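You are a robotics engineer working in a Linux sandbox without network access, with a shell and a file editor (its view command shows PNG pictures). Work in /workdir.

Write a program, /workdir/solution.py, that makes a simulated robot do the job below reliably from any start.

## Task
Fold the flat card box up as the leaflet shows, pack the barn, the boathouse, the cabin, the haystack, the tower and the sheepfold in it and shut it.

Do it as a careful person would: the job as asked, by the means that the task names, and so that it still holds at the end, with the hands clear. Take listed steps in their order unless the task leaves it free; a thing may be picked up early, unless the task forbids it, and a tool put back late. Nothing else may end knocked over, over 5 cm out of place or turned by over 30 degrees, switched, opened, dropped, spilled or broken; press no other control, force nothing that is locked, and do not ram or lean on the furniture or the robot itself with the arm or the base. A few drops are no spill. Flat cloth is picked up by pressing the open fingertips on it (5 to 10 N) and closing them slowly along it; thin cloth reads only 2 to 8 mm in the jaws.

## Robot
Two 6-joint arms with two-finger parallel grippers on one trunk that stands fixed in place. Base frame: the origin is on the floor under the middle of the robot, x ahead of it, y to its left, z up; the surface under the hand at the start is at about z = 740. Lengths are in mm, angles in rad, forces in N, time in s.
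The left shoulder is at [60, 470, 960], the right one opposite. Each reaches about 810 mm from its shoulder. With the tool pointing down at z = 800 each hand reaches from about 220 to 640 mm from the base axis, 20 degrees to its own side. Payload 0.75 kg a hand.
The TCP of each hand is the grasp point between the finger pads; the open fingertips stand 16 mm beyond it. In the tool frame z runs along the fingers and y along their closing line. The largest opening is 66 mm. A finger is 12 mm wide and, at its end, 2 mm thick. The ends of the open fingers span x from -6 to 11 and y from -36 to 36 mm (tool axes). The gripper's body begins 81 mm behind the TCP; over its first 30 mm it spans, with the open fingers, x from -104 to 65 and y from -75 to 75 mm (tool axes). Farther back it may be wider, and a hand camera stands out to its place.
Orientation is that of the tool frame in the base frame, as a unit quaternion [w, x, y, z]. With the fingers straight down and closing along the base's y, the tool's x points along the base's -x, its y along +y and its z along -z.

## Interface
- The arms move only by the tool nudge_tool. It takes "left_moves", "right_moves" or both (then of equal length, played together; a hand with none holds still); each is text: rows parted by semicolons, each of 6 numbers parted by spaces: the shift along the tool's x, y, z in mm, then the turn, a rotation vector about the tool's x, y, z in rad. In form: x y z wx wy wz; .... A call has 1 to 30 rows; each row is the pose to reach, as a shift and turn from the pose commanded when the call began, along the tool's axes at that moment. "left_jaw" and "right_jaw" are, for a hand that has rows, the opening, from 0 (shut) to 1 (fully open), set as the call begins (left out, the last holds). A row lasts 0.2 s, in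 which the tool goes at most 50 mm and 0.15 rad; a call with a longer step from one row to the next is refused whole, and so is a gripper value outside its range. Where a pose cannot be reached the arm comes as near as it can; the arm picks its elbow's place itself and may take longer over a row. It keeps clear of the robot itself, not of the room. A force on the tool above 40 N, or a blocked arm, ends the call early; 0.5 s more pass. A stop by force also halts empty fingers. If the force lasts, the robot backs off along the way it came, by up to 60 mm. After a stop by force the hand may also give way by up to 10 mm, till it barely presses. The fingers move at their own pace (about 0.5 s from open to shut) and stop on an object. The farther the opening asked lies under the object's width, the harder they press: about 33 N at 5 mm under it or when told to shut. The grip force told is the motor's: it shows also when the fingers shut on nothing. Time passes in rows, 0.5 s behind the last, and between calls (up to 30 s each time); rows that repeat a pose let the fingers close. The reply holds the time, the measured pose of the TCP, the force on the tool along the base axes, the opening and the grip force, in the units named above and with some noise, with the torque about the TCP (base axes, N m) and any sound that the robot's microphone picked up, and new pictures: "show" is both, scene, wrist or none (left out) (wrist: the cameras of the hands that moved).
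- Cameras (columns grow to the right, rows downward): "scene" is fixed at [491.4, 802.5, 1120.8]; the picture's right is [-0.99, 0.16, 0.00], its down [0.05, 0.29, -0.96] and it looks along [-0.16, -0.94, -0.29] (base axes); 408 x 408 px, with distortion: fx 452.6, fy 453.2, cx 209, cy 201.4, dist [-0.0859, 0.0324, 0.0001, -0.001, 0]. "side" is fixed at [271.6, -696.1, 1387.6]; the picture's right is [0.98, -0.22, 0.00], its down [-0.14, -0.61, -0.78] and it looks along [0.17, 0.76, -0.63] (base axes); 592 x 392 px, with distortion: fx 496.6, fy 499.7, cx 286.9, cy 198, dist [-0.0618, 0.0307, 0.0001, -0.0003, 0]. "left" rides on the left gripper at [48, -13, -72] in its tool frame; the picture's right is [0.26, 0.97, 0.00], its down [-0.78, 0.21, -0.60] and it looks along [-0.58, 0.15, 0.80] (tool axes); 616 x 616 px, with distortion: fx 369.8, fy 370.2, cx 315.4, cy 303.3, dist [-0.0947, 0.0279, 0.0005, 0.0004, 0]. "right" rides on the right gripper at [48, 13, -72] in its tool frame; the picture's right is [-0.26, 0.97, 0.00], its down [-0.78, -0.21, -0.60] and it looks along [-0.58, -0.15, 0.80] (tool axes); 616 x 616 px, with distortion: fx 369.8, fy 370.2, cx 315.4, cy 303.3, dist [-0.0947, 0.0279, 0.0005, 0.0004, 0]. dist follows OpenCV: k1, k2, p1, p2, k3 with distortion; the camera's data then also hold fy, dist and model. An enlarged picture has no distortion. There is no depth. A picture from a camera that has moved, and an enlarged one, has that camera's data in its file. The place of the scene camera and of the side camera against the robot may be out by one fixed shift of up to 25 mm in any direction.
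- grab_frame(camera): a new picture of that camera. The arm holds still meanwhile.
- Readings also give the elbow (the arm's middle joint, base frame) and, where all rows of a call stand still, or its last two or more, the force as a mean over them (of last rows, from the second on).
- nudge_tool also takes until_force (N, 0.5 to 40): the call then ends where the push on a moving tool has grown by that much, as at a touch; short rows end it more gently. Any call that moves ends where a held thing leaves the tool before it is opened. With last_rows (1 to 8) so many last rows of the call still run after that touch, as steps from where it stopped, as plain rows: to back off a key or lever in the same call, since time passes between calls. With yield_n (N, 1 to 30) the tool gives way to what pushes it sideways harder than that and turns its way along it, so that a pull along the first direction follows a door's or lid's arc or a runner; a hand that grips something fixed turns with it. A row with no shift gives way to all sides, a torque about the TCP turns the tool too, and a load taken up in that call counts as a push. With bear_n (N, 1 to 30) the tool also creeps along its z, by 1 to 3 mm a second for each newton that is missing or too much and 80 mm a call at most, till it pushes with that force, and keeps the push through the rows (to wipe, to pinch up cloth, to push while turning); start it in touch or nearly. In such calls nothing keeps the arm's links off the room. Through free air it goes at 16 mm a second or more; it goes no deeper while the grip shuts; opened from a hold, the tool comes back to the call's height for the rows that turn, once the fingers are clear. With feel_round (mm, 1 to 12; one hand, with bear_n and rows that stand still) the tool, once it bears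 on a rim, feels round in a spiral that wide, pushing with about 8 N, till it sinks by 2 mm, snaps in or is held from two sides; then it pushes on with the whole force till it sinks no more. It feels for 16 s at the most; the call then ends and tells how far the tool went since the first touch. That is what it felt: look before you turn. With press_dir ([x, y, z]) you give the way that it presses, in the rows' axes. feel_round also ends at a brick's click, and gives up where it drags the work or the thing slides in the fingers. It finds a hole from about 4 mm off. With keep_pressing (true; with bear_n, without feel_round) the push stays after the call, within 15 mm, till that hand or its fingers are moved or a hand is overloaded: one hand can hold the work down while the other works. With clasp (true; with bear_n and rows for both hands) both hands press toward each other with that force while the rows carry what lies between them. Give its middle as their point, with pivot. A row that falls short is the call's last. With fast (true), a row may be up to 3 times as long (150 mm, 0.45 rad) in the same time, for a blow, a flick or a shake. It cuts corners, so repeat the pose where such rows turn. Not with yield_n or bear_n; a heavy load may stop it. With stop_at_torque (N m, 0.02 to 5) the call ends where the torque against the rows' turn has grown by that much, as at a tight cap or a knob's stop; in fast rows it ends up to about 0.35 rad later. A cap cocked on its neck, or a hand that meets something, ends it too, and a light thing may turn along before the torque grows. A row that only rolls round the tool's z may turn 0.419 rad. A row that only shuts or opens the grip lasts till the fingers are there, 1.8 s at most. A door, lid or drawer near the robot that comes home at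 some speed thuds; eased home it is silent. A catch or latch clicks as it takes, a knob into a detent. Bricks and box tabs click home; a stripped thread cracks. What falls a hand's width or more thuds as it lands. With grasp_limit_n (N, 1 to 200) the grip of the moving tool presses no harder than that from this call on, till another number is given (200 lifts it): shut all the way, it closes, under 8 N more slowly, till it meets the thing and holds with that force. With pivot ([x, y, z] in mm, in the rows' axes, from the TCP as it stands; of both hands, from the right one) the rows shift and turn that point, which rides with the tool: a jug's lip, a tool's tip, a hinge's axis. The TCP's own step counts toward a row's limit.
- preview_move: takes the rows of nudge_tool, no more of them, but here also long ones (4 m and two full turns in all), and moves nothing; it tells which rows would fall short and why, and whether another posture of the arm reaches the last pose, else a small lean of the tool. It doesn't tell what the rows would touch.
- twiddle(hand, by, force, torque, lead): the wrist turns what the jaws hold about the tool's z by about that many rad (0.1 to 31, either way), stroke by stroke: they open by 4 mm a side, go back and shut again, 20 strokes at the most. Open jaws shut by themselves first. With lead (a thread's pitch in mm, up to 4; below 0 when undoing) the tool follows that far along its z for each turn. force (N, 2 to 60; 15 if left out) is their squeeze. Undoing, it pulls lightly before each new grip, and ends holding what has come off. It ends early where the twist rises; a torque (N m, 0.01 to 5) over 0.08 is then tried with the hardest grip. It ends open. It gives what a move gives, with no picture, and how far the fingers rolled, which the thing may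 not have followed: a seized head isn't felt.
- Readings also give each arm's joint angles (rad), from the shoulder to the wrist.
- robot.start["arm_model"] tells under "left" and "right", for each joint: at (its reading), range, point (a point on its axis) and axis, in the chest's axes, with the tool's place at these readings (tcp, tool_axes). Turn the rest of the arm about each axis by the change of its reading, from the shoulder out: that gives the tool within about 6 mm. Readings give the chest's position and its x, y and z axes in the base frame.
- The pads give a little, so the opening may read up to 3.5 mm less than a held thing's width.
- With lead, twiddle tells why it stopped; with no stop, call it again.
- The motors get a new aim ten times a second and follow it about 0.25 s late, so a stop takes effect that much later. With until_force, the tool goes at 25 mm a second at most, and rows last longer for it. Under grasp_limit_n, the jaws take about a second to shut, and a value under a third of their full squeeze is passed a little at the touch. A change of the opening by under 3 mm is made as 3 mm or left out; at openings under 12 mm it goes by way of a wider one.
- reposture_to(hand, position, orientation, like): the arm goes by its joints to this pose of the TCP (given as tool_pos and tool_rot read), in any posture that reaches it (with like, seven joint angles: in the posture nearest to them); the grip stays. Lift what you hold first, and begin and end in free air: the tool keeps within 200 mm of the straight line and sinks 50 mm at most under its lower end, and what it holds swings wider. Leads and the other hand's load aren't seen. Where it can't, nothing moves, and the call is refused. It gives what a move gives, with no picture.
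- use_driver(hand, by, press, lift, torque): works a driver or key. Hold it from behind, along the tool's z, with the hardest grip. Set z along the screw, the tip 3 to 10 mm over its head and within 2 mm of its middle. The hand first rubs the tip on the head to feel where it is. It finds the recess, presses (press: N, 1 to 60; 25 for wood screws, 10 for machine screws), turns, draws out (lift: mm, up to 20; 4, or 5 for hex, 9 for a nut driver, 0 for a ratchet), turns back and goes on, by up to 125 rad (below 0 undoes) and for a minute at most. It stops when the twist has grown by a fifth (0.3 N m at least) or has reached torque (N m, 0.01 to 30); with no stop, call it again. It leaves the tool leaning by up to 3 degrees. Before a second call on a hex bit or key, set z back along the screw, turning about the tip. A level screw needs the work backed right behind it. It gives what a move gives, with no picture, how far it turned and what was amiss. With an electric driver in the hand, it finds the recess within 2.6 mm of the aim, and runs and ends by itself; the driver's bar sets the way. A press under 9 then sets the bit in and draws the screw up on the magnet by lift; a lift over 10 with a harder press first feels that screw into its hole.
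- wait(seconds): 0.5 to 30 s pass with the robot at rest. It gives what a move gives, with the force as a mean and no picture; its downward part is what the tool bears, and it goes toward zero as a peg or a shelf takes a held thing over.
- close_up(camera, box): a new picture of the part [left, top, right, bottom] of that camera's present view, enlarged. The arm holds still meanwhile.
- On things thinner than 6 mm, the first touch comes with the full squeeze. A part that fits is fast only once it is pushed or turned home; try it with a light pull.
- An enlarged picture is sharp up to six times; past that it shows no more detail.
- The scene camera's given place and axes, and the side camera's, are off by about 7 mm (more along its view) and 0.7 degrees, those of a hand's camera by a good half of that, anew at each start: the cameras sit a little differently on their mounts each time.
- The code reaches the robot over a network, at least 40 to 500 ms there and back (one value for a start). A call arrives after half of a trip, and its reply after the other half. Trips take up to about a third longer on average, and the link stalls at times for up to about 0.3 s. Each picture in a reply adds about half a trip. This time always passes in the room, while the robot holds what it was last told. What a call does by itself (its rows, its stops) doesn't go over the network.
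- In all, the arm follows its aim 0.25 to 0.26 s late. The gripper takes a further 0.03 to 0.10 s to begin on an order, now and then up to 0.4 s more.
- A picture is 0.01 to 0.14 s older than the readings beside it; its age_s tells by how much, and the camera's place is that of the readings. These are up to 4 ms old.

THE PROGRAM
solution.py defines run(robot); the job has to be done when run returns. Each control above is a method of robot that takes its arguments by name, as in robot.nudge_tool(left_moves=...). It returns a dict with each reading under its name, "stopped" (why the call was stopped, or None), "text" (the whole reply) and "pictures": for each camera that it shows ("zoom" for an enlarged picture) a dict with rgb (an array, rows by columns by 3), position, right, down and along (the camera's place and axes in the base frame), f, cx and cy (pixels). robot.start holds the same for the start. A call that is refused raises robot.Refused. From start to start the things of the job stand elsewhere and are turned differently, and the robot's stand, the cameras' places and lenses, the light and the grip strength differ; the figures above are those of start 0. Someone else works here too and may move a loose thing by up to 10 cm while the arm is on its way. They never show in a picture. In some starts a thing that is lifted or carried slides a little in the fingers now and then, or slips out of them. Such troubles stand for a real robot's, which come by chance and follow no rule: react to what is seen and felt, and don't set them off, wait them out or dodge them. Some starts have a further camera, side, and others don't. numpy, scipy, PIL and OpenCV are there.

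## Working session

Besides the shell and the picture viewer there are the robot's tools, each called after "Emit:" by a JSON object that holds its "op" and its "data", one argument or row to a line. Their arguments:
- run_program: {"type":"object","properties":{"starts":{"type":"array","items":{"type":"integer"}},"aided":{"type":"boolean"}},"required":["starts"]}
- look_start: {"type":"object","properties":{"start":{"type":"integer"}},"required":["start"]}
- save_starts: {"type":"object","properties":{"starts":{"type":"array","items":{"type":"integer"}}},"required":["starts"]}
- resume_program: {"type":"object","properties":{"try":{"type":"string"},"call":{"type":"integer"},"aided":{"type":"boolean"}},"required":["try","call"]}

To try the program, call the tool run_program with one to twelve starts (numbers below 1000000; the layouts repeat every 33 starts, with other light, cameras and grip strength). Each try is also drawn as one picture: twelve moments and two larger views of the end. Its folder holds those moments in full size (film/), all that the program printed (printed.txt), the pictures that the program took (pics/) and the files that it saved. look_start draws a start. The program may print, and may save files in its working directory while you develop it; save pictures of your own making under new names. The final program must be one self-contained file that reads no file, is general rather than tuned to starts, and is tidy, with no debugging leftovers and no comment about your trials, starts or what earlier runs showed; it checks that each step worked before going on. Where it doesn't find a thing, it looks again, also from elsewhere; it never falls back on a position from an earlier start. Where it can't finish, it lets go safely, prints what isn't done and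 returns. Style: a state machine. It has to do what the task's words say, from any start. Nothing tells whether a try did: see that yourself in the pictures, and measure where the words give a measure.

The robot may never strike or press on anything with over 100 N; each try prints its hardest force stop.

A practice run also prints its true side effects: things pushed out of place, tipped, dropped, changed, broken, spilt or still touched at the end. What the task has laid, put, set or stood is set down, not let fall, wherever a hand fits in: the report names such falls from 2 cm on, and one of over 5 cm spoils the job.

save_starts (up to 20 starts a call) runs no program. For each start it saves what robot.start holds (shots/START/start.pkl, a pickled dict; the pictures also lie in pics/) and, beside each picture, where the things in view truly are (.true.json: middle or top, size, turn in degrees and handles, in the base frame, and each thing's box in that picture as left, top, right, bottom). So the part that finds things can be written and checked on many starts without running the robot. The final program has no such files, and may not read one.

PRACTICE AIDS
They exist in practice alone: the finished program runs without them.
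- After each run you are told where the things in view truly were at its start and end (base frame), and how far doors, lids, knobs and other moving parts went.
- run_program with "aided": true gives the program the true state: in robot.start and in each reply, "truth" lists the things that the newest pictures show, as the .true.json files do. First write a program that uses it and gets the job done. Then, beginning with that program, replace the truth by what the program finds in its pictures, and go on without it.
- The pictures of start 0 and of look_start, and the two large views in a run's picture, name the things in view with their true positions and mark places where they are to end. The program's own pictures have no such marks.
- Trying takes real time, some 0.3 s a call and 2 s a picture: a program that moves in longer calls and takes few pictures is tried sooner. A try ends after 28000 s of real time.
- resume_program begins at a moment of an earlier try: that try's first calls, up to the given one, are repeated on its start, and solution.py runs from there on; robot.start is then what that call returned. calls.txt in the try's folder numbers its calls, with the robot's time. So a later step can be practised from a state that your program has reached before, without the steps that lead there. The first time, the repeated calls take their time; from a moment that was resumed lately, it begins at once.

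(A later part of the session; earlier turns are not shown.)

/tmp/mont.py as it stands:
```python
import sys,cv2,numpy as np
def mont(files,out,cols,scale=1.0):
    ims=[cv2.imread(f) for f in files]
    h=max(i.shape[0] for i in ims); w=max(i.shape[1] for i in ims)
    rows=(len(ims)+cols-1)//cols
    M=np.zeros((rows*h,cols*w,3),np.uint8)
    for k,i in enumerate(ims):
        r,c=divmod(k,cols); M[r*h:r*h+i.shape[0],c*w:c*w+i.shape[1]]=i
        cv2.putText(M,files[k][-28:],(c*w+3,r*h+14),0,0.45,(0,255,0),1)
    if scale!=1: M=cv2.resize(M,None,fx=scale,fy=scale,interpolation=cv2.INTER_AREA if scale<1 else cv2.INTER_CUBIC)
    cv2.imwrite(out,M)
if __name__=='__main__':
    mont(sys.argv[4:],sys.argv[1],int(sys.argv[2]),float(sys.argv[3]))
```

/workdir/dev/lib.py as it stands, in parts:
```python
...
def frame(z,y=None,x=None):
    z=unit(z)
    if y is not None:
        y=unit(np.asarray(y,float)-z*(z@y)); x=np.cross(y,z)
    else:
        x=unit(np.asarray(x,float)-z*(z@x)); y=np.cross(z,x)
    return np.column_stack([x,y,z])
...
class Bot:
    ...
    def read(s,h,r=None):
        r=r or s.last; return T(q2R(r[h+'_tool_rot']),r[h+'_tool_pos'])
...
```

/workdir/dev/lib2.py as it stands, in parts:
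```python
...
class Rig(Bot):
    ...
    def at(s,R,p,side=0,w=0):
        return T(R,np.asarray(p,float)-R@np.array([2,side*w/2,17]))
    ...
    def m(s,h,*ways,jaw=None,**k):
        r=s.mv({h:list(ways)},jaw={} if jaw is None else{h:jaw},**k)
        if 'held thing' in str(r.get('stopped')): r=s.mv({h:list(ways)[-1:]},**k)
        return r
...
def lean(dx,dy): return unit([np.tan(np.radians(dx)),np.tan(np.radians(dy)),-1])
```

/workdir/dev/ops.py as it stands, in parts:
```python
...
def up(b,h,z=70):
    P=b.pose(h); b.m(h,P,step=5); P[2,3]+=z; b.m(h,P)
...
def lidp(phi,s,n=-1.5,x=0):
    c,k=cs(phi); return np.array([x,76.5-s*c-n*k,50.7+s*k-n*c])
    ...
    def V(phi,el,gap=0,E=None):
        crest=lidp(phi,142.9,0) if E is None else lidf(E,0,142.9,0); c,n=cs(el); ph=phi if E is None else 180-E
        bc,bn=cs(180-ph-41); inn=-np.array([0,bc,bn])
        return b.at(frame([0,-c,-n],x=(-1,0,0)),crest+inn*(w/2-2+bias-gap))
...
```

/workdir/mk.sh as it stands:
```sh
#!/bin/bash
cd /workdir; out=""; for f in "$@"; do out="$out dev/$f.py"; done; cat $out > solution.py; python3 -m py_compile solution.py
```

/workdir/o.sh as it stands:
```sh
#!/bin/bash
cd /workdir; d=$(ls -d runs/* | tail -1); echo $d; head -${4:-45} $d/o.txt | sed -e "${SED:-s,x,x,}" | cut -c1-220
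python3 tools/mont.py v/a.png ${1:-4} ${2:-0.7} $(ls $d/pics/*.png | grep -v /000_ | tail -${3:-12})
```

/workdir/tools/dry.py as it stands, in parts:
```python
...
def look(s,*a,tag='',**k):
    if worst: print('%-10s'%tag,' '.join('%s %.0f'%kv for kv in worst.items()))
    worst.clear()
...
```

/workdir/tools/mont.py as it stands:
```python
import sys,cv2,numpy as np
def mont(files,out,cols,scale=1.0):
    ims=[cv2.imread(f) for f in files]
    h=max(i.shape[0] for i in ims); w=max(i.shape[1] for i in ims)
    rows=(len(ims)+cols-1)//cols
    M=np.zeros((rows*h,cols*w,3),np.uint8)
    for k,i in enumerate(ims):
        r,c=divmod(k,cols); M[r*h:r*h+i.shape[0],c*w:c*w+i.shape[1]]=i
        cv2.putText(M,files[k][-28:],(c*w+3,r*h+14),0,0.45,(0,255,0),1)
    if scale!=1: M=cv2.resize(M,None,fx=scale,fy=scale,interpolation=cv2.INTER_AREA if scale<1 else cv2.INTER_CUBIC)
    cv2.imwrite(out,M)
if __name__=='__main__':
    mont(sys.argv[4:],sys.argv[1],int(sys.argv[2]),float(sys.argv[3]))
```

```bash
cd /workdir; cat dev/ops.py; cat dev/e33.py
```

```text
def tool(z,cam):
    """fingers along z, own camera towards cam"""
    return frame(z,x=cam)
def hold(b,h,p,R,F=(0,0,-20),w=66,z0=70):
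    b.m(h,b.at(R,[p[0],p[1],z0]),b.at(R,[p[0],p[1],12]),jaw=w); b.m(h,b.at(R,[p[0],p[1],4]),step=4)
    b.frozen=True; b.m(h,(b.at(R,[p[0],p[1],4]),[0,0,F[2]]),(b.at(R,[p[0],p[1],4]),F),step=4); b.frozen=False
def up(b,h,z=70):
    P=b.pose(h); b.m(h,P,step=5); P[2,3]+=z; b.m(h,P)
RH=tool(lean(0,-35),[0,1,0])
def drag(b,x,y,yaw=0):
    hold(b,'left',(0,20),RH,(0,0,-10)); G=inv(b.B)@T(Rz(yaw),[x,y,740]); P=G@b.pose('left'); d=G[:3,3]/np.linalg.norm(G[:3,3])
    b.m('left',(P,[0,0,-10]+6*d),step=10)
    if b.dry: b.B=b.B@G
    up(b,'left',30)
def hook(b,h,hinge,out,L,F=10,top=28,tilt=15,cam=None):
    """crease the panel that reaches L from hinge along out"""
    out=np.array(out,float); z=np.array([0,0,1.]); hinge=np.array([hinge[0],hinge[1],0.]); t=np.radians(tilt)
    R=frame(-out*np.sin(t)-z*np.cos(t),x=cam); side=int(np.sign(R[:,1]@out)); b.ts[h]=side; at=lambda p:b.at(R,p,side,66)
    b.m(h,at(hinge+out*(L+10)+70*z),at(hinge+out*(L+6)+8*z),jaw=66); b.m(h,at(hinge+out*(L+5)),step=3); b.frozen=True
    b.m(h,(at(hinge+out*(L-.5)),-F*out),step=3); b.frozen=False; w=[]
    for a in np.radians(np.linspace(0,top,7)[1:]):
        u=out*np.cos(a)+z*np.sin(a); n=z*np.cos(a)-out*np.sin(a); w.append((at(hinge+(L-.5)*u),-F*u+min(4,a*12)*n))
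    b.m(h,*w,step=3,hold=8); return R,side
def fold(b,h,hinge,out,L,R,side,a0,a1,r=37,Z='side',wait=0,back=35):
    out=np.array(out,float); z=np.array([0,0,1.]); hinge=np.array([hinge[0],hinge[1],1.5]); at=lambda p:b.at(R,p,side,66)
    U=lambda a:out*np.cos(np.radians(a))+z*np.sin(np.radians(a)); N=lambda a:U(a+90); dn=R[:,2]
    def P(a):
        k=np.clip((a-45)/35,0,1); return (1-k)*(hinge+L*U(a)-1.5*N(a)+min(11,L*U(a)[2]-2)*dn)+k*(hinge+r*U(a)-1.5*N(a))
    if a0<30: b.m(h,at(hinge+out*(L+12)+15*z),at(hinge+out*(L+6)+1*z),step=6)
    w=[(at(P(a)),4*N(a)-(3*U(a) if a<50 else 0)) for a in np.linspace(a0,a1,int((a1-a0)/7)+2)]
    b.m(h,*w,step=5,hold=2)
    if wait: b.call('wait',seconds=wait)
    b.look(Z,tag='push%d w%d'%(a1,wait))
    b.m(h,*[at(P(a)) for a in np.linspace(a1-10,back,6)],step=8)

def side(b,sx,Z):
    hg=(sx*81.5,-50); o=(sx,0,0); R,sd=hook(b,'right',hg,o,49,F=12,tilt=13,cam=(0,1,0)); b.look(Z,tag='hook')
    fold(b,'right',hg,o,49,R,sd,12,150,Z=Z,wait=8,back=70); up(b,'right',45); b.look(Z,tag='rel')
def ear(b,h,sx,sy,a1,Z,ly=0,r=44,z=24,flip=1):
    n='RS' if sx>0 else 'LS'; A=b.ang.get(n,84); b.ts[h]=0
    def P(a,A,z=z):
        d=np.array([-sx*np.sin(np.radians(a)),sy*np.cos(np.radians(a)),0]); p=np.array([sx*(81.5+z/np.tan(np.radians(A))),sy*73.4,z])+r*d
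        return b.at(tool([0,0,-1],flip*d),p)
    b.m(h,T(None,[0,0,60])@P(0,A),P(0,A),jaw=40); b.m(h,P(0,A),jaw=7)
    b.m(h,*[P(a,A+(88-A)*min(1,a/30)) for a in np.linspace(0,a1,15)[1:]],step=8,ang=0.14); b.call('wait',seconds=8); b.look(Z,tag='ear%d'%a1)
    b.m(h,*[P(a,86) for a in np.linspace(a1,82,6)[1:]],step=8,ang=0.14); b.m(h,P(82,86),T(None,[0,0,60])@P(82,86),jaw=25); b.look(Z,tag='rel')
def touch(b,h,at,p,sd,deep=5):
    """press the tip on the surface at p (z of p = expected); corrects DZ; leaves friction frozen"""
    p=np.array(p,float); z=np.array([0,0,1.]); b.m(h,at(p+3*z),step=4); b.m(h,at(p+1*z),step=2); b.frozen=True
    for i in range(3):
        b.m(h,at(p-deep*z),step=3,hold=1); e=b.tip(h,sd)[2]-p[2]; DZ[h]-=e; pr('touch %.1f'%e,b.f(h))
        if e>2.5-deep: break
def hook2(b,h,hinge,out,L,F=12,tops=(28,),tilt=13,cam=None,N=6,Z=None,step=3):
    out=np.array(out,float); z=np.array([0,0,1.]); hinge=np.array([hinge[0],hinge[1],0.]); t=np.radians(tilt)
    R=frame(-out*np.sin(t)-z*np.cos(t),x=cam); side=int(np.sign(R[:,1]@out)); b.ts[h]=side; at=lambda p:b.at(R,p,side,66)
    b.m(h,at(hinge+out*(L+10)+np.clip(b.tip(h,side)[2],15,60)*z),at(hinge+out*(L+6)+10*z),jaw=66); touch(b,h,at,hinge+out*(L+5),side)
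    b.m(h,(at(hinge+out*(L-.5)),-F*out-N*z),step=3); b.frozen=False; a0=0
    if Z: b.look(*Z,tag='edge')
    for top in tops:
        w=[]
        for a in np.radians(np.linspace(a0,top,int((top-a0)/4.7)+2)[1:]):
            u=out*np.cos(a)+z*np.sin(a); n=z*np.cos(a)-out*np.sin(a); w.append((at(hinge+(L-.5)*u),-F*u+min(3,a*12)*n))
        b.m(h,*w,step=step); a0=top
        if Z: b.look(*Z,tag='a%d'%top)
    return R,side
def snd(r): return [l for l in r['text'].split('\n') if not any(k in l for k in('left_','right_','chest','time','joints allow','stops so'))]
def azi(a): return np.array([np.cos(np.radians(a)),np.sin(np.radians(a)),0])
def side2(b,sx,Z,steps):
    hg=(sx*81.5,-50); o=(sx,0,0); R,sd=hook2(b,'right',hg,o,49,F=12,tops=(34,),cam=(0,1,0)); b.call('wait',seconds=1.5); b.look(Z,tag='hook')
    out=np.array(o,float); z=np.array([0,0,1.]); hinge=np.array([hg[0],hg[1],1.5]); at=lambda p:b.at(R,p,sd,66); L=49; r=38
    U=lambda a:out*np.cos(np.radians(a))+z*np.sin(np.radians(a)); N=lambda a:U(a+90); dn=R[:,2]
    def P(a):
        k=np.clip((a-45)/35,0,1); return (1-k)*(hinge+L*U(a)-1.5*N(a)+min(11,L*U(a)[2]-2)*dn)+k*(hinge+r*U(a)-1.5*N(a))
    b.m('right',at(hinge+out*(L+10)+22*z),at(hinge+out*(L+6)+1*z),step=6); a0=12
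    for a1,wt in steps:
        b.m('right',*[(at(P(a)),4*N(a)-(3*U(a) if a<50 else 0)) for a in np.linspace(a0,a1,int((a1-a0)/7)+2)],step=5,hold=2); a0=a1
        if wt: b.call('wait',seconds=wt)
        b.look(Z,tag='push%d'%a1)
    b.m('right',*[at(P(a)) for a in np.linspace(a1-10,70,6)],step=8); up(b,'right',45); b.look(Z,tag='rel')
def side3(b,sx,Z,a1=156,F=14):
    hold(b,'left',(-sx*22,-24),RH,(sx*7,0,-24),w=50)
    hg=(sx*81.5,-50); o=(sx,0,0); n='RS' if sx>0 else 'LS'
    for k in range(3):
        R,sd=hook2(b,'right',hg,o,49,F=F+2*k,tops=(34,),cam=(0,1,0),step=4); b.call('wait',seconds=1.5); b.look(Z,tag='hook')
        p=b.tip('right',sd); rr=np.hypot(abs(p[0])-81.5,p[2]); pr('r=%.1f'%rr)
        if rr>44: break
    out=np.array(o,float); z=np.array([0,0,1.]); hinge=np.array([hg[0],hg[1],1.5]); at=lambda p:b.at(R,p,sd,66); L=49; r=38
    U=lambda a:out*np.cos(np.radians(a))+z*np.sin(np.radians(a)); N=lambda a:U(a+90); dn=R[:,2]
    def P(a):
        k=np.clip((a-45)/35,0,1); return (1-k)*(hinge+L*U(a)-1.5*N(a)+min(11,L*U(a)[2]-2)*dn)+k*(hinge+r*U(a)-1.5*N(a))
    b.m('right',at(hinge+out*(L+10)+22*z),at(hinge+out*(L+6)+1*z),step=6)
    up(b,'left',12); hold(b,'left',(-sx*18,52),RH,(sx*2,0,-20),w=50,z0=15)
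    b.m('right',*[(at(P(a)),4*N(a)-(3*U(a) if a<50 else 0)) for a in np.linspace(12,a1,int((a1-12)/7)+2)],step=6,hold=2); c=a1
    for k in range(3):
        p=b.tip('right',sd)-hinge; a=np.degrees(np.arctan2(p[2],p@out))+2.3; pr('a=%.1f'%a)
        if a>a1-1.5: break
        c+=min(a1-a,10); b.m('right',(at(P(c)),4*N(c)),hold=2)
    b.call('wait',seconds=6); b.look(Z,tag='push')
    b.m('right',*[at(P(a)) for a in np.linspace(a1-10,70,6)],step=8); up(b,'right',45); b.look(Z,tag='rel')
def ear2(b,h,sx,sy,a1,Z,r=44,z=24,flip=1,rel=90):
    n='RS' if sx>0 else 'LS'; A=max(70,b.ang.get(n,90) or 90); b.ts[h]=0; a0=b.ang.get(n[0]+('FE' if sy<0 else 'BE'),-40)
    D=lambda a:np.array([-sx*np.sin(np.radians(a)),sy*np.cos(np.radians(a)),0])
    def P(a,A,off=0):
        p=np.array([sx*(81.5+z/np.tan(np.radians(A))),sy*73.4,z])+r*D(a); c=np.clip(a,-10,150)
        return b.at(tool([0,0,-1],flip*D(c)),p+off*D(c+90))
    b.m(h,T(None,[0,0,45])@P(a0,A),P(a0,A),jaw=36); b.m(h,*[P(a,88,14) for a in np.linspace(a0,0,4)],step=8); b.m(h,P(0,88),jaw=8,hold=1)
    b.m(h,*[P(a,88) for a in np.linspace(0,a1,20)[1:]],step=8,ang=0.14); b.call('wait',seconds=6); b.look(Z,tag='ear%d'%a1)
    b.m(h,*[P(a,88) for a in np.linspace(a1,rel,8)[1:]],step=8,ang=0.14); b.m(h,P(rel,88),T(None,[0,0,60])@P(rel,88),jaw=25); b.look(Z,tag='rel')
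def front_up(b,Z):
    sd=-1; X=-10; RL=tool(lean(0,-15),(0,1,0))
    t=lambda y,z,l,w=66:b.at(frame(lean(0,l),x=(-1,0,0)),[X,y,z],sd,w)
    up(b,'left',75); b.m('left',b.at(RL,[-81.5,-10,80]),b.at(RL,[-81.5,-10,24]),jaw=30); b.m('left',b.at(RL,[-81.5,-10,24]),jaw=0,hold=2); pr('pinch',b.wid('left'))
    b.ts['right']=sd; b.m('right',t(-200,60,30),t(-200,12,45),jaw=66); b.m('right',t(-198,5,45),step=4)
    b.m('left',b.at(RL,[-80,-10,50]),step=8); b.look(Z,tag='lift',upd=False)
    b.m('right',t(-166,5,45),step=8); b.m('left',b.at(RL,[-81.5,-10,27]),step=6); b.m('left',b.at(RL,[-81.5,-10,27]),jaw=30,hold=1); b.look(Z,tag='under',upd=False)
    b.m('left',b.at(RL,[-81.5,0,75])); hold(b,'left',(0,60),RH,(0,-3,-20)); b.look(Z,tag='held')
    arc=lambda a,r,l:t(-76.5-r*np.cos(np.radians(a))-1.5*np.sin(np.radians(a)),1.5+r*np.sin(np.radians(a)),l)
    b.m('right',arc(15,90,45),arc(30,88,40),arc(45,85,35),arc(60,80,30),step=7); b.look(Z,tag='60')
    b.m('right',arc(75,75,25),arc(90,72,20),step=7); b.look(Z,tag='90'); b.mark('90')
    wt=lambda a,r:(t(-78+r*np.sin(np.radians(a)),50.6+r*np.cos(np.radians(a))+1.5*np.sin(np.radians(a)),20),8*np.array([0,np.cos(np.radians(a)),-np.sin(np.radians(a))]))
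    b.m('right',*[wt(a,22) for a in(0,15,30,45,60)],step=4); b.call('wait',seconds=3); b.look(Z,tag='wt')
    b.m('right',t(-80,70,20),t(-130,60,25),t(-170,75,30),step=10); b.look(Z,tag='rel'); b.mark('fw')
def back_ear(b,sx,Z,a1=157):
    R=tool(lean(0,-25),(0,1,0)); b.ts['left']=0
    def P(a,z=30):
        a=np.radians(a); d=np.array([-np.sin(a),np.cos(a)]); m=np.array([np.cos(a),np.sin(a)]); c=np.array([-10.6*np.clip(3*m[0],-1,1),8.25-11.75*np.clip(3*m[1],-1,1)])
        p=np.array([81.5,73.4])+42*d+1.5*m-c; return b.at(R,[sx*p[0],p[1],z])
    b.m('left',P(-62,70),P(-62),jaw=0); b.m('left',*[(P(a),3*np.array([-sx*np.cos(np.radians(a)),-np.sin(np.radians(a)),0])) for a in np.linspace(-50,a1,22)],step=9); b.call('wait',seconds=6); b.look(Z,tag='ear')
    b.m('left',*[P(a) for a in np.linspace(a1-10,70,7)],P(70,70),step=10); b.look(Z,tag='rel')
def lidf(E,x,s,n):
    E=np.radians(E); return np.array([x,76.5,1.5])+(s+49.2)*np.array([0,np.cos(E),np.sin(E)])+n*np.array([0,-np.sin(E),np.cos(E)])
def back_up(b,Z):
    R=frame(lean(0,-45),x=(-1,0,0)); sd=int(np.sign(R[1,1])); b.ts['left']=sd; t=lambda y,z,l=45:b.at(frame(lean(0,-l),x=(-1,0,0)),[0,y,z],sd,66)
    b.m('left',t(230,70),t(326,40),t(326,8),jaw=66)
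    P=b.at(frame([0,0,-1],x=(-1,0,0)),[0,-73.5,15]); c=np.array([0,-78,0]); G=T(Rx(7),c-Rx(7)@c)
    b.m('right',(G@P,[0,0,-5]),step=3,ang=0.03); b.look(Z,tag='pitch',upd=False)
    b.m('left',t(288,8),step=10); b.m('right',(P,[0,0,-15]),step=3,ang=0.04); b.look(Z,tag='under',upd=False)
    b.m('left',*[t(*lidf(E,0,166,-1.5)[1:]) for E in np.arange(10,101,10)],step=14); b.call('wait',seconds=4); b.look(Z,tag='up')
    b.m('left',*[t(*lidf(E,0,166,-1.5)[1:]) for E in np.arange(90,39,-10)],t(*lidf(40,0,200,-1.5)[1:]),step=16); b.look(Z,tag='rel')
def lidax(E): E=np.radians(E); return np.array([1.,0,0]),np.array([0,np.cos(E),np.sin(E)]),np.array([0,-np.sin(E),np.cos(E)])
def cs(a): return np.cos(np.radians(a)),np.sin(np.radians(a))
def wing(b,sx,Z,E0=43,flip=-1,flip2=1,wend=20,first=True):
    b.ts['left']=0
    def P(be,s=103,E=E0,r=33):
        ex,es,en=lidax(E); c,n=cs(be); return b.at(frame(-es,x=flip*(sx*c*ex+n*en)),lidf(E,sx*(77+r*c),s,r*n))
    if first:
        b.m('left',P(0,205),P(0),jaw=60); b.m('left',P(0),jaw=0,hold=2)
        b.m('left',*[P(a) for a in np.linspace(0,108,15)[1:]],ang=0.14); b.call('wait',seconds=2); b.look(Z,tag='roll')
        b.m('left',*[P(a) for a in np.linspace(108,62,7)[1:]],ang=0.14); b.m('left',P(62),P(62,205),jaw=30); b.look(Z,tag='rel')
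    def Q(xB,w,rho,E=70,s=103):
        ex,es,en=lidax(E); c,n=cs(rho); tau=rho*(0.25 if flip2>0 else 0.38); ct,st=cs(tau)
        R=frame(-(es*ct-en*st),x=flip2*(-c*sx*ex+n*en)); cl=R[:,1]*np.sign(R[:,1]@en)
        pA=lidf(E,sx*(xB-w*abs(cl[0])),s,-1.5-5*n); return b.at(R,pA+cl*w/2)
    b.m('left',Q(125,66,56,36,205),Q(125,66,56,36),jaw=66); b.m('left',*[Q(120,66,56,E) for E in(45,55,65,70)])
    b.m('left',Q(72,66,56),step=8)
    b.m('left',Q(62,44,45),jaw=44,step=8); b.m('left',Q(52,30,25),jaw=30,step=8)
    b.m('left',Q(43,wend,0),jaw=wend,step=8,hold=2); b.call('wait',seconds=5); pr(b.wid('left')); b.look(Z,tag='s5')
    b.m('left',*[Q(40,52,0,E) for E in(70,60,50,42)],jaw=52); b.m('left',Q(40,52,0,42,205)); b.look(Z,tag='rel')
def flap1(b,Z,g1=85,E=40):
    def P(g,r=14,E=E):
        ex,es,en=lidax(E); c,n=cs(g); d=c*es+n*en; return b.at(frame(-d,x=-ex),lidf(E,0,142.9,0)+r*d)
    b.m('left',P(0,65,42),P(0,14,42),jaw=60); b.m('left',P(0,14,42),jaw=0,hold=2)
    b.m('left',*[P(a) for a in np.linspace(0,g1,12)[1:]],ang=0.14); b.call('wait',seconds=3); b.look(Z,tag='roll')
    b.m('left',*[P(a) for a in np.linspace(g1,45,6)[1:]],ang=0.14); b.m('left',P(45),P(45,70),jaw=30); b.look(Z,tag='rel')
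def flap2(b,Z,wend=9):
    def Q(sB,nB,tau,w=37,E=70):
        ex,es,en=lidax(E); c,n=cs(tau); R=frame(-c*es+n*en,x=-ex); return b.at(R,lidf(E,0,sB-w/2*n,nB-w/2*c))
    b.m('left',Q(215,20,20,E=38),Q(175,5,40,E=38),Q(163,22,45,E=38),jaw=37); b.m('left',*[Q(163,22,45,E=E) for E in(48,58,70)]); b.look(Z,tag='in')
    b.m('left',Q(155,30.5,28),Q(144,33,17),Q(132,32,8),step=7); b.look(Z,tag='110')
    b.m('left',Q(120,23,3,25),jaw=25,step=6); b.m('left',Q(111,wend-1.5,0,wend),jaw=wend,step=6,hold=3); b.call('wait',seconds=6); pr(b.wid('left')); b.look(Z,tag='shut')
    b.m('left',Q(115,52,0,56),jaw=56); b.m('left',*[Q(135,52,0,56,E) for E in(62,52,42)],Q(190,48,0,56,42)); b.look(Z,tag='rel')
def lidp(phi,s,n=-1.5,x=0):
    c,k=cs(phi); return np.array([x,76.5-s*c-n*k,50.7+s*k-n*c])
def close(b,Z,w=22,bias=6):
    def V(phi,el,gap=0,E=None):
        crest=lidp(phi,142.9,0) if E is None else lidf(E,0,142.9,0); c,n=cs(el); ph=phi if E is None else 180-E
        bc,bn=cs(180-ph-41); inn=-np.array([0,bc,bn])
        return b.at(frame([0,-c,-n],x=(-1,0,0)),crest+inn*(w/2-2+bias-gap))
    b.ts['left']=0
    b.m('left',V(0,25,50,E=42),V(0,25,8,E=42),jaw=w); b.m('left',V(0,30,3,E=52),V(0,40,2,E=65),V(0,52,1,E=78),V(90,63),V(80,72),step=12); b.look(Z,tag='80')
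    R=frame([0,0,-1],x=(-1,0,0)); P=b.pose('right'); b.m('right',P); b.m('right',b.at(R,[0,-73.5,18]),jaw=26,hold=1); b.m('right',b.at(R,[0,-75,57]),b.at(R,[0,-200,70])); b.look(Z,tag='free'); b.mark('free')
    b.m('left',V(70,78),V(60,82),V(50,85),step=8); b.look(Z,tag='50')
    A=lambda phi,s,F=0:(b.at(frame([0,-np.cos(np.radians(85)),-1],x=(-1,0,0)),lidp(phi,s)+[0,-w/2,0]),[0,0,-F])
    for ph,s_ in((40,130),(28,132),(16,133),(6,133)):
        r=b.m('left',A(ph,s_,1),step=6); pr(snd(r)); b.look(Z,tag='phi%d'%ph)
    r=b.m('left',A(0,133,10),step=3,hold=3); pr(snd(r)); b.look(Z,tag='home'); b.mark('home')
    b.m('left',A(1,133)); up(b,'left',90); b.look(Z,tag='rel'); b.call('wait',seconds=8); b.look(Z,tag='rel')
def run(robot):
    b=Rig(robot); b.resume('048_start19','w2')
    Z=b.zoom('side',[0,170,110],170)
    wing(b,-1,Z,flip2=-1,wend=15,first=False); wing(b,1,Z,flip2=1,wend=15,first=False); flap1(b,Z); flap2(b,Z); b.mark('f2')
    close(b,b.zoom('side',[0,0,60],170))
    b.done()
```

```bash
cd /workdir; cat tools/dry.py; cat tools/clear.py; cat dev/e27.py dev/e28.py dev/e29.py dev/e30.py dev/e31.py dev/e32.py; cat runs/049_start19/o.txt
```

```text
"""dry run of solution.py's experiment: reach and clearances"""
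import sys,pickle,os; sys.path.insert(0,'/workdir/tools'); os.chdir('/tmp')
import numpy as np, clear
src=open('/workdir/solution.py').read(); G={}; exec(src,G); Rig=G['Rig']
class Fake:
    start=pickle.load(open('/workdir/shots/19/start.pkl','rb'))
W={}; worst={}
def path(s,paths,jaw={},**k):
    for h in jaw: W[h]=jaw[h]*66
    for h in paths: s.cmd[h]=paths[h][-1]
    return {}
op=Rig.plan
def plan(s,h,poses,forces):
    o='left' if h=='right' else 'right'; Ao,_,po=s.kin[o].fk(s.qd[o],True); Q=clear.hand(Ao,W.get(o,66),po)
    for P in poses[::2]+poses[-1:]:
        q,e=s.kin[h].ik(s.Bh(h)@P); A,_,pt=s.kin[h].fk(q,True); X=clear.hand(A,W.get(h,66),pt)
        for k,v in(('hands',clear.between(X,Q)),('plate',clear.plate(X)),('table',X[clear.NF:,2].min()-740),('reach',603-np.linalg.norm(pt[3]-pt[1])),('q5',105-np.degrees(q[4])),('q5lo',np.degrees(q[4])),('q46',175-np.degrees(np.abs(q[[3,5]]).max()))): worst[k]=min(worst.get(k,999),v)
    return op(s,h,poses,forces)
def look(s,*a,tag='',**k):
    if worst: print('%-10s'%tag,' '.join('%s %.0f'%kv for kv in worst.items()))
    worst.clear()
Rig.path=lambda s,*a,**k:(path(s,*a,**k),{"text":""})[1]; Rig.plan=plan; Rig.look=look; Rig.dry=True; Rig.done=lambda s:None; Rig.call=lambda s,*a,**k:{}; Rig.snap=lambda s,*a,**k:{}
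Rig.f=lambda s,h:np.zeros(3); Rig.pose=lambda s,h:G['inv'](s.Bh(h))@s.kin[h].fk(s.qd[h]); Rig.wid=lambda s,h:W.get(h,66)
G['run'](Fake()); look(None,tag='end')
"""clearance model of the gripper (dev only)"""
import numpy as np
from scipy.spatial import cKDTree
def boxpts(x,y,z,d=9):
    g=[np.linspace(a,b,max(2,int((b-a)/d)+1)) for a,b in(x,y,z)]; P=np.stack(np.meshgrid(*g,indexing='ij'),-1); m=np.ones(P.shape[:3],bool); m[1:-1,1:-1,1:-1]=False
    return P[m]
BODY=np.vstack([boxpts((-35,25),(-78,78),(-105,-72)),boxpts((-32,32),(-35,35),(-215,-97)),boxpts((25,65),(-22,22),(-95,-66)),boxpts((-120,-60),(-30,30),(-135,-90)),boxpts((-60,-35),(-15,15),(-125,-100))])
def finger():
    P=[]
    for z in np.arange(17,-72,-4.):
        s=min(17-z,65)/65; x0,x1=-3.5-28.5*s,7+18*s; t=2+25*min(17-z,52)/52; u=min(17-z,52)*0.07
        P+=[(x,y,z) for x in np.linspace(x0,x1,5) for y in(u,t)]
    return np.array(P)
FING=finger()
def fingers(w): return np.vstack([(FING+[0,w/2,0]),(FING+[0,w/2,0])*[1,-1,1]])
def hand(A,w,pt):
    P=np.vstack([fingers(w),BODY])@A[:3,:3].T+A[:3,3]; el,wr=pt[2],pt[3]; ax=(wr-el)/300; a=np.cross(ax,[0,0,1.]); a/=np.linalg.norm(a); b=np.cross(ax,a)
    F=np.array([el+ax*s+28*(np.cos(t)*a+np.sin(t)*b) for s in np.arange(0,320,15) for t in np.arange(0,6.2,0.785)])
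    return np.vstack([P,F])
NF=2*len(FING)
def plate(P): return np.linalg.norm(np.stack([np.maximum(P[:,0]-180,0),np.maximum(np.maximum(P[:,2]-833,788-P[:,2]),0)],1),axis=1).min()
def between(P,Q): return cKDTree(P).query(Q)[0].min()
def run(robot):
    b=Rig(robot); b.resume('043_start19','fw'); sd=-1
    Z=b.zoom('side',[0,-70,30],120)
    up(b,'left',15); hold(b,'left',(0,105),RH,(0,-3,-18),z0=20)
    t=lambda y,z,l,w=56:b.at(frame(lean(0,l),x=(-1,0,0)),[0,y,z],sd,w)
    u=lambda y,z,l,w=56:b.at(frame(lean(0,l),x=(-1,0,0)),[0,y,z],-sd,w)
    b.m('right',t(-195,70,30),jaw=56); b.m('right',u(-150,80,35)); b.look(Z,tag='s')
    b.m('right',u(-115,84,35),u(-80,92,35),u(-55,89,32),step=5); b.look(Z,tag='r')
    b.m('right',u(-39,75,20),u(-33,63,8),u(-31,52,0),step=5); b.look(Z,tag='r')
    b.m('right',u(-31,36,0),step=5); b.look(Z,tag='r'); b.mark('r')
    for y,z,w in((-83,30,46),(-79,24,37),(-78,20,28),(-78,17,19)):
        r=b.m('right',t(y,z,0,w),jaw=w,step=3,grasp_limit_n=20,hold=2); b.look(Z,tag='w%d'%w); pr(b.wid('right'),b.last['right_gripper_force'],snd(r))
    r=b.m('right',t(-78,17,0,9),jaw=0,hold=15); pr(b.wid('right'),b.last['right_gripper_force'],snd(r)); b.look(Z,tag='shut'); b.mark('shut')
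    b.m('right',b.pose('right')); b.m('right',b.pose('right'),jaw=25,hold=3); b.look(Z,tag='open'); b.mark('open')
    b.done()
def run(robot):
    b=Rig(robot); b.resume('044_start19','open'); sd=-1
    Z=b.zoom('side',[0,-70,30],120)
    t=lambda y,z,l,w=56:b.at(frame(lean(0,l),x=(-1,0,0)),[0,y,z],sd,w)
    b.m('right',t(-79,24,0,34),jaw=34,hold=3,grasp_limit_n=200); b.m('right',t(-78.5,11,0,32),step=4); b.look(Z,tag='low')
    for w in(24,16,0):
        r=b.m('right',t(-78,11,0,max(w,9)),jaw=w,step=3,hold=3); pr(b.wid('right'),b.last['right_gripper_force'],snd(r)); b.look(Z,tag='w%d'%w)
    b.mark('shut')
    b.m('right',b.pose('right')); b.m('right',b.pose('right'),jaw=30,hold=3); b.look(Z,tag='open'); b.mark('open')
    b.done()
def run(robot):
    b=Rig(robot); b.resume('045_start19','shut'); sd=-1
    Z=b.zoom('side',[0,-70,30],100)
    t=lambda y,z,l,w=56:b.at(frame(lean(0,l),x=(-1,0,0)),[0,y,z],sd,w)
    def rep(r,tag): pr(b.wid('right'),b.last['right_gripper_force'],snd(r)); b.look(Z,tag=tag)
    for g in(12,6,3):
        rep(b.m('right',t(-78,11,0,9),jaw=0,hold=5,grasp_limit_n=g),'g%d'%g)
    rep(b.m('right',(t(-78,7,0,9),[0,0,-4]),step=2,hold=3),'down')
    rep(b.m('right',t(-78,14,0,9),jaw=0,hold=5,grasp_limit_n=10),'g10')
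    rep(b.m('right',(t(-78,7,0,9),[0,0,-12]),step=2,hold=3),'down')
    b.mark('shut')
    b.m('right',b.pose('right')); b.m('right',b.pose('right'),jaw=40,hold=3); b.look(Z,tag='open'); b.mark('open')
    b.done()
def run(robot):
    b=Rig(robot); b.resume('046_start19','open')
    Z=b.zoom('side',[0,40,30],170); R=frame([0,0,-1],x=(-1,0,0)); b.ts['right']=0
    b.m('right',b.at(R,[0,-73.5,62]),grasp_limit_n=200); b.m('right',b.at(R,[0,-70.5,58]),jaw=0,hold=2)
    r=b.m('right',(b.at(R,[0,-70.5,52]),[0,0,-22]),step=3,hold=3); pr(snd(r)); b.look(Z,tag='crest')
    b.m('right',b.at(R,[0,-73.5,60])); b.look(Z,tag='off'); b.m('right',b.at(R,[0,-73.5,60]),b.at(R,[0,-73.5,15]),jaw=30); b.m('right',b.at(R,[0,-73.5,15]),jaw=0,hold=2); b.m('right',(b.at(R,[0,-73.5,15]),[0,0,-15]))
    up(b,'left',70); b.look(Z,tag='pinch')
    back_ear(b,1,Z); back_ear(b,-1,Z); b.mark('bears')
    back_up(b,'side'); b.mark('bw')
    b.done()
def run(robot):
    b=Rig(robot); b.resume('047_start19','bw')
    Z=b.zoom('side',[0,170,110],170)
    wing(b,1,Z,flip=-1,flip2=1); b.mark('w1'); wing(b,-1,Z,flip=1,flip2=-1); b.mark('w2'); flap1(b,Z); b.mark('f1')
    b.done()
def run(robot):
    b=Rig(robot); b.resume('048_start19','f1')
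    Z=b.zoom('side',[0,120,110],170)
    flap2(b,Z); b.mark('f2')
    Z=b.zoom('side',[0,0,50],150)
    R=frame([0,0,-1],x=(-1,0,0)); P=b.pose('right'); b.m('right',P); b.m('right',b.at(R,[0,-73.5,18]),jaw=30,hold=1); b.m('right',b.at(R,[0,-73.5,65]),b.at(R,[0,-120,80]))
    RS=tool(lean(0,50),(0,-1,0)); b.m('right',b.at(RS,[0,-120,60]),b.at(RS,[0,-82,36]),jaw=66); b.look(Z,tag='stop'); b.mark('stop')
    t=lambda p,l:b.at(frame(lean(0,-l),x=(-1,0,0)),p)
    b.m('left',t(lidf(36,0,190,-30),70),t(lidf(36,0,100,-10),75),jaw=0)
    b.m('left',*[t(lidf(E,0,100,-2),75) for E in(50,65,80,90)],t(lidp(75,100),65),t(lidp(60,100),55),step=14); b.look(Z,tag='60')
    for ph,l in((45,45),(30,35),(15,25),(5,20)):
        r=b.m('left',t(lidp(ph,100),l),step=6); pr(snd(r)); b.look(Z,tag='phi%d'%ph)
    r=b.m('left',(t(lidp(0,100),20),[0,0,-8]),step=3,hold=3); pr(snd(r)); b.look(Z,tag='home'); b.mark('home')
    b.m('left',t(lidp(0,100)+[0,0,3],20)); up(b,'left',90); b.look(Z,tag='rel'); b.call('wait',seconds=8); b.look(Z,tag='rel')
    b.done()
in FW=90 IW=87 LF=48 LS=90 RFE=90 RS=90 WT=94 lid=3 | box 379 -32 3.6  |L -1 137 191 f -0 1 -2 |R -1 -73 7 f -0 2 13
110 FW=90 IW=87 LF=98 RFE=90 RLW=88 RS=90 WT=94 lid=6 | box 379 -32 3.7  |L -0 124 177 f -4 3 2 |R -1 -73 7 f 1 2 10
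STOP stopped in row 3 (left hand): the held thing left the tool; the comman
9.4
shut FW=90 IW=87 LF=166 LLW=84 RFE=90 RLW=88 WT=94 lid=4 | box 379 -33 3.4  |L -0 129 155 f -0 2 3 |R -1 -73 7 f 1 1 11
rel FW=90 IW=87 LF=98 LS=90 RFE=90 RS=90 WT=94 | box 379 -32 3.6  |L 0 239 176 f 4 -1 -1 |R -1 -73 7 f 0 -0 12
MARK f2 300
stop FW=89 IW=87 LF=98 LS=90 RFE=90 RS=90 WT=92 | box 379 -32 3.4  |L -2 240 177 f 2 -2 -2 |R -1 -81 37 f -2 -2 2
MARK stop 305
60 BW=91 FW=90 IW=87 LLW=84 RFE=90 RLW=88 WT=92 lid=22 | box 379 -32 3.6 t20 |L 2 29 139 f -2 5 2 |R 1 -81 37 f -1 -3 1
[]
phi45 BW=91 FW=90 IW=87 LLW=84 RFE=90 RLW=88 WT=92 lid=41 | box 379 -32 3.6 t24 |L 3 7 131 f -4 8 6 |R 2 -82 36 f -0 -5 0
[]
phi30 BW=92 FW=90 IW=87 LLW=81 RFE=90 RLW=88 WT=92 lid=40 | box 379 -32 3.2 t34 |L 4 -17 139 f -9 13 21 |R 3 -88 31 f -0 -8 -5
[]
phi15 BW=92 FW=91 IW=87 LLW=80 RFE=91 RLW=88 WT=92 lid=40 | box 379 -32 3.1 t41 |L 5 -35 144 f -10 16 31 |R 5 -92 27 f 0 -14 -5
STOP stopped in row 3 (left hand): the force on the tool passed its limit a
['stopped in row 3 (left hand): the force on the tool passed its limit at 40 N (the readings are from after the stop); the commanded pose is now the measured one']
phi5 BW=91 FW=90 IW=87 LLW=80 RFE=90 RLW=88 WT=92 lid=40 | box 379 -32 3.1 t44 |L 5 -44 146 f 2 -4 6 |R 5 -94 25 f -1 -1 -1
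STOP stopped in row 29 (left hand): the force on the tool passed its limit 
['stopped in row 29 (left hand): the force on the tool passed its limit at 40 N (the readings are from after the stop); the commanded pose is now the measured one']
home BW=91 FW=90 IW=87 LLW=78 RFE=90 RLW=88 WT=92 lid=40 | box 379 -32 3.0 t43 |L 6 -44 146 f 2 -1 5 |R 5 -95 25 f -1 -1 0
MARK home 318
rel FW=89 IW=88 LF=97 LS=89 RFE=90 RS=90 WT=91 lid=36 | box 379 -32 3.6 t45 |L -1 -42 335 f -4 5 -2 |R 6 -96 25 f -0 -0 1
rel FW=89 IW=88 LF=97 LS=89 RFE=90 RS=90 WT=91 lid=36 | box 379 -32 3.7 t44 |L -0 -42 335 f -2 3 -2 |R 6 -96 25 f 0 -0 0
```

```bash
cd /workdir; python3 - <<'E'
s=open('dev/ops.py').read()
s=s.replace("V(90,63),V(80,72),step=12)","V(90,60),V(80,66),step=12)")
s=s.replace("b.m('left',V(70,78),V(60,82),V(50,85),step=8)","b.m('left',V(70,68),V(60,70),V(50,70),step=8)")
s=s.replace("A=lambda phi,s,F=0:(b.at(frame([0,-np.cos(np.radians(85)),-1],x=(-1,0,0)),lidp(phi,s)+[0,-w/2,0]),[0,0,-F])","RA=frame(lean(0,-20),x=(-1,0,0)); A=lambda phi,s,F=0:(b.at(RA,lidp(phi,s),int(np.sign(RA[1,1])),w),[0,0,-F])")
open('dev/ops.py','w').write(s)
E
./mk.sh lib model lib2 ops e33; python3 tools/dry.py
```

```text
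s5         hands 102 plate 34 table 68 reach 172 q5 31 q5lo 29 q46 38
rel        hands 94 plate 112 table 127 reach 155 q5 54 q5lo 35 q46 95
s5         hands 96 plate 161 table 39 reach 110 q5 34 q5lo 46 q46 86
rel        hands 92 plate 181 table 127 reach 105 q5 47 q5lo 43 q46 106
roll       hands 95 plate 153 table 144 reach 74 q5 5 q5lo 45 q46 106
rel        hands 111 plate 172 table 185 reach 92 q5 13 q5lo 60 q46 120
in         hands 143 plate 122 table 42 reach 174 q5 11 q5lo 51 q46 69
110        hands 112 plate 179 table 173 reach 160 q5 56 q5lo 43 q46 92
shut       hands 106 plate 186 table 214 reach 147 q5 52 q5lo 50 q46 138
rel        hands 103 plate 162 table 159 reach 131 q5 50 q5lo 43 q46 107
80         hands 58 plate 135 table 100 reach 90 q5 43 q5lo 41 q46 82
free       hands 41 plate 140 table 96 reach 110 q5 47 q5lo 51 q46 129
50         hands 90 plate 185 table 206 reach 40 q5 40 q5lo 59 q46 122
phi40      hands 73 plate 182 table 200 reach 28 q5 37 q5lo 66 q46 120
phi28      hands 51 plate 169 table 178 reach 18 q5 37 q5lo 68 q46 119
phi16      hands 24 plate 156 table 153 reach 12 q5 37 q5lo 68 q46 118
phi6       hands 14 plate 147 table 130 reach 10 q5 37 q5lo 66 q46 118
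home       hands 12 plate 143 table 116 reach 11 q5 39 q5lo 65 q46 119Traceback (most recent call last):
  File "/workdir/tools/dry.py", line 24, in <module>
    G['run'](Fake()); look(None,tag='end')
    ~~~~~~~~^^^^^^^^
  File "<string>", line 408, in run
  File "<string>", line 403, in close
  File "<string>", line 224, in up
  File "<string>", line 191, in m
  File "<string>", line 181, in mv
  File "/workdir/tools/dry.py", line 18, in plan
    return op(s,h,poses,forces)
  File "<string>", line 165, in plan
Unreachable: left [  2.  -61.  164.3] 2.9 [57.  60.2 22.6 10.2 80.  59.2]
```

```bash
cd /workdir; python3 - <<'E'
s=open('dev/ops.py').read()
s=s.replace("b.at(R,[0,-200,70])); b.look(Z,tag='free')","b.at(R,[0,-200,70]),b.at(R,[0,-270,100])); b.look(Z,tag='free')")
s=s.replace("b.m('left',A(1,133)); up(b,'left',90);","b.m('left',A(1,133)); b.m('left',A(10,133),A(30,133),A(50,150),A(70,190),step=8);")
open('dev/ops.py','w').write(s)
E
./mk.sh lib model lib2 ops e33; python3 tools/dry.py | tail -8
```

```text
free       hands 41 plate 140 table 96 reach 110 q5 47 q5lo 51 q46 129
50         hands 139 plate 185 table 206 reach 40 q5 40 q5lo 59 q46 122
phi40      hands 121 plate 182 table 200 reach 28 q5 37 q5lo 66 q46 120
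phi28      hands 100 plate 169 table 178 reach 18 q5 37 q5lo 68 q46 119
phi16      hands 88 plate 156 table 153 reach 12 q5 37 q5lo 68 q46 118
phi6       hands 83 plate 147 table 130 reach 10 q5 37 q5lo 66 q46 118
home       hands 83 plate 143 table 116 reach 11 q5 39 q5lo 65 q46 119
rel        hands 84 plate 143 table 117 reach 11 q5 27 q5lo 65 q46 118
```

Emit:
{"op": "resume_program", "data": {
  "try": "048_start19",
  "call": 278,
  "aided": true
}}

```text
start 19: the program crashed; ended at 705 s after 63 calls; force stops 0; side effects: post box lid is still touched; picture: runs/050_start19/film.png
truly, at the start (base frame, mm): flat card box middle [369.0, -51.0, 741.0], turned 2.0 degrees; barn middle [539.0, -30.0, 752.0], turned 32.0 degrees; flat card box inside top [369.0, -49.0, 743.0], turned 2.0 degrees; boathouse middle [575.0, 189.0, 752.0], turned -65.0 degrees; cabin middle [493.0, -312.0, 751.0], turned 58.0 degrees; haystack middle [578.0, 82.0, 752.0], turned -3.0 degrees; tower middle [577.0, -117.0, 751.0], turned 35.0 degrees; sheepfold middle [568.0, 28.0, 748.0], turned -149.0 degrees; flat card box wall top middle [373.0, -180.0, 741.0], turned to -0.0 degrees (shut 90.0, open 0.0); flat card box front wall middle [372.0, -152.0, 741.0], turned to -0.0 degrees (shut 90.0, open 0.0); flat card box inner wall middle [373.0, -208.0, 741.0], turned to 0.0 degrees (shut 90.0, open 0.0); flat card box right front ear middle [478.0, -150.0, 741.0], turned to -0.0 degrees (shut 90.0, open 0.0); flat card box left front ear middle [266.0, -156.0, 741.0], turned to -0.0 degrees (shut 90.0, open 0.0); flat card box lid middle [363.0, 146.0, 741.0], turned to 0.0 degrees (shut 90.0, open 0.0); flat card box left lid wing middle [267.0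, 147.0, 741.0], turned to 0.0 degrees (shut 90.0, open 0.0); flat card box back wall middle [366.0, 50.0, 741.0], turned to -0.0 degrees (shut 90.0, open 0.0)
truly, at the end (base frame, mm): flat card box middle [379.0, -56.0, 741.0], turned 4.0 degrees; barn middle [546.0, -29.0, 752.0], turned 27.0 degrees; flat card box inside top [379.0, -54.0, 743.0], turned 4.0 degrees; boathouse middle [575.0, 189.0, 752.0], turned -65.0 degrees; cabin middle [493.0, -312.0, 751.0], turned 58.0 degrees; haystack middle [578.0, 82.0, 752.0], turned -3.0 degrees; tower middle [577.0, -117.0, 751.0], turned 35.0 degrees; sheepfold middle [568.0, 28.0, 748.0], turned -149.0 degrees; flat card box lid flap middle [384.0, -119.0, 815.0], turned to 97.1 degrees (shut 90.0, open 0.0); flat card box lid middle [379.0, -48.0, 813.0], turned to 71.5 degrees (shut 90.0, open 0.0); flat card box wall top middle [384.0, -129.0, 790.0], turned to 92.1 degrees (shut 90.0, open 0.0); flat card box inner wall middle [384.0, -125.0, 766.0], turned to 87.1 degrees (shut 90.0, open 0.0); flat card box front wall middle [385.0, -132.0, 766.0], turned to 89.4 degrees (shut 90.0, open 0.0); flat card box right lid wing middle [454.0, -51.0, 796.0], turned to 97.8 degrees (shut 90.0, open 0.0); flat card box left lid wing middle [304.0, -62.0, 796.0], turned to 94.9 degrees (shut 90.0, open 0.0); flat card box right front ear middle [436.0, -125.0, 766.0], turned to 89.6 degrees (shut 90.0, open 0.0)
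truly, parts that move: flat card box wall top turns from 90 (shut) to 0 (open) degrees: -0 at the start, -0 to 93.6 on the way, 92.1 at the end; flat card box front wall turns from 90 (shut) to 0 (open) degrees: -0 at the start, -0 to 90.4 on the way, 89.4 at the end; flat card box inner wall turns from 90 (shut) to 0 (open) degrees: 0 at the start, 0 to 87.1 on the way, 87.1 at the end; flat card box right front ear turns from 90 (shut) to 0 (open) degrees: -0 at the start, -0 to 89.9 on the way, 89.6 at the end; flat card box left front ear turns from 90 (shut) to 0 (open) degrees: -0 at the start, -0 to -0 on the way, -0 at the end; flat card box lid turns from 90 (shut) to 0 (open) degrees: 0 at the start, -6 to 71.5 on the way, 71.5 at the end; flat card box left lid wing turns from 90 (shut) to 0 (open) degrees: 0 at the start, -0.4 to 161.5 on the way, 94.9 at the end; flat card box back wall turns from 90 (shut) to 0 (open) degrees: -0 at the start, -0 to 90.5 on the way, 90.5 at the end
STOP stopped in row 4 (left hand): the held thing left the tool; the commanded pose is now the measured one
STOP stopped in row 6 (left hand): the held thing left the tool; the commanded pose is now the measured one
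STOP stopped in row 3 (left hand): the held thing left the tool; the commanded pose is now the measured one
Traceback (most recent call last):
  File "solution.py", line 408, in run
    close(b,b.zoom('side',[0,0,60],170))
    ~~~~~^^^^^^^^^^^^^^^^^^^^^^^^^^^^^^^
  File "solution.py", line 401, in close
    r=b.m('left',A(ph,s_,1),step=6); pr(snd(r)); b.look(Z,tag='phi%d'%ph)
  File "solution.py", line 191, in m
    r=s.mv({h:list(ways)},jaw={} if jaw is None else{h:jaw},**k)
  File "solution.py", line 181, in mv
    r=s.path({h:s.plan(h,seq[h],fs[h]) for h in hs},jaw={h:j/66 for h,j in jaw.items()},step=48,ang=0.145,hold=hold,**k)
                ~~~~~~^^^^^^^^^^^^^^^^
  File "solution.py", line 165, in plan
    if e>0.5: s.done(); raise Unreachable('%s %s %.1f %s'%(h,P[:3,3],e,np.degrees(q)))
                        ^^^^^^^^^^^^^^^^^^^^^^^^^^^^^^^^^^^^^^^^^^^^^^^^^^^^^^^^^^^^^^
<run_path>.Unreachable: left [  2.1 -49.2 104. ] 1.1 [57.7 65.9 22.6  9.7 73.9 60.4]
```

```bash
cd /workdir; ./o.sh 4 0.7 8 40
```

```text
runs/050_start19
STOP stopped in row 4 (left hand): the held thing left the tool; the comman
STOP stopped in row 6 (left hand): the held thing left the tool; the comman
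14.9
s5 FW=90 IW=87 LF=-1 LLW=161 RFE=90 RS=90 WT=94 lid=2 | box 381 -32 2.4  |L -45 123 147 f -3 3 1 |R -1 -73 7 f 1 2 13
rel FW=90 IW=87 LBE=94 LF=-1 LS=90 RFE=90 RS=90 WT=94 | box 381 -32 2.5  |L -40 248 190 f 3 -2 -1 |R -1 -73 7 f 0 1 13
STOP stopped in row 3 (left hand): the held thing left the tool; the comman
13.7
s5 FW=90 IW=87 LF=-1 RFE=90 RLW=164 RS=90 WT=94 lid=3 | box 380 -32 3.2  |L 47 123 148 f -2 3 2 |R -1 -73 7 f -0 0 13
rel FW=90 IW=87 LF=-1 LS=90 RFE=90 RLW=98 RS=90 WT=94 | box 380 -32 3.2  |L 40 249 189 f 4 -2 -1 |R -1 -73 7 f 0 -1 13
roll FW=90 IW=87 LF=83 LLW=95 RFE=90 RLW=98 WT=94 lid=2 | box 379 -32 3.9  |L 4 215 137 f -4 4 1 |R -1 -73 7 f -0 1 12
rel FW=90 IW=87 LF=44 LS=90 RFE=90 RS=90 WT=94 | box 379 -32 4.0  |L -0 230 193 f -0 0 -2 |R -1 -73 7 f 1 -0 12
in FW=90 IW=87 LF=48 LS=90 RFE=90 RS=90 WT=94 lid=3 | box 379 -32 4.0  |L 0 136 190 f 1 1 -4 |R -1 -73 7 f -0 0 12
110 FW=90 IW=87 LF=97 RFE=90 RLW=98 RS=90 WT=94 lid=6 | box 379 -32 3.8  |L -0 124 178 f -3 3 2 |R -1 -73 7 f 1 0 12
9.4
shut FW=90 IW=87 LF=166 LLW=95 RFE=90 RLW=98 WT=94 lid=4 | box 379 -32 3.9  |L 1 128 155 f -1 2 3 |R -1 -73 7 f -1 -1 11
rel FW=90 IW=87 LF=98 LS=90 RFE=90 RS=90 WT=94 | box 379 -32 4.0  |L -1 239 176 f 4 -1 -1 |R -1 -73 7 f -0 -0 12
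MARK f2 326
80 FW=90 IW=87 LF=99 LLW=95 RFE=90 RLW=98 WT=94 lid=10 | box 379 -32 3.9  |L 1 45 180 f -2 4 1 |R -1 -73 7 f -0 0 12
free BW=90 LBE=94 LF=100 LLW=95 RBE=90 RLW=98 lid=10 | box 379 -34 3.8  |L 1 45 179 f -2 3 -0 |R -1 -267 98 f 3 1 -1
MARK free 333
50 FW=89 IW=87 LF=100 LLW=95 RLW=98 RS=90 WT=92 lid=41 | box 379 -35 4.0  |L 1 -14 147 f -2 5 2 |R -3 -267 98 f 3 1 -2
[]
phi40 FW=89 IW=87 LF=98 LLW=95 RFE=90 RLW=98 WT=92 lid=47 | box 379 -41 3.9  |L 2 -25 136 f -5 6 -0 |R -2 -261 98 f 3 2 -1
[]
phi28 FW=89 IW=87 LF=97 LLW=95 RFE=90 RLW=98 WT=92 lid=60 | box 379 -47 3.9  |L 2 -42 114 f -4 7 0 |R -2 -256 98 f 2 1 -1
[]
phi16 FW=89 IW=87 LF=97 LLW=95 RFE=90 RLW=98 WT=92 lid=71 | box 379 -56 4.2  |L 2 -51 92 f -1 4 1 |R -3 -247 99 f 2 0 -2
```

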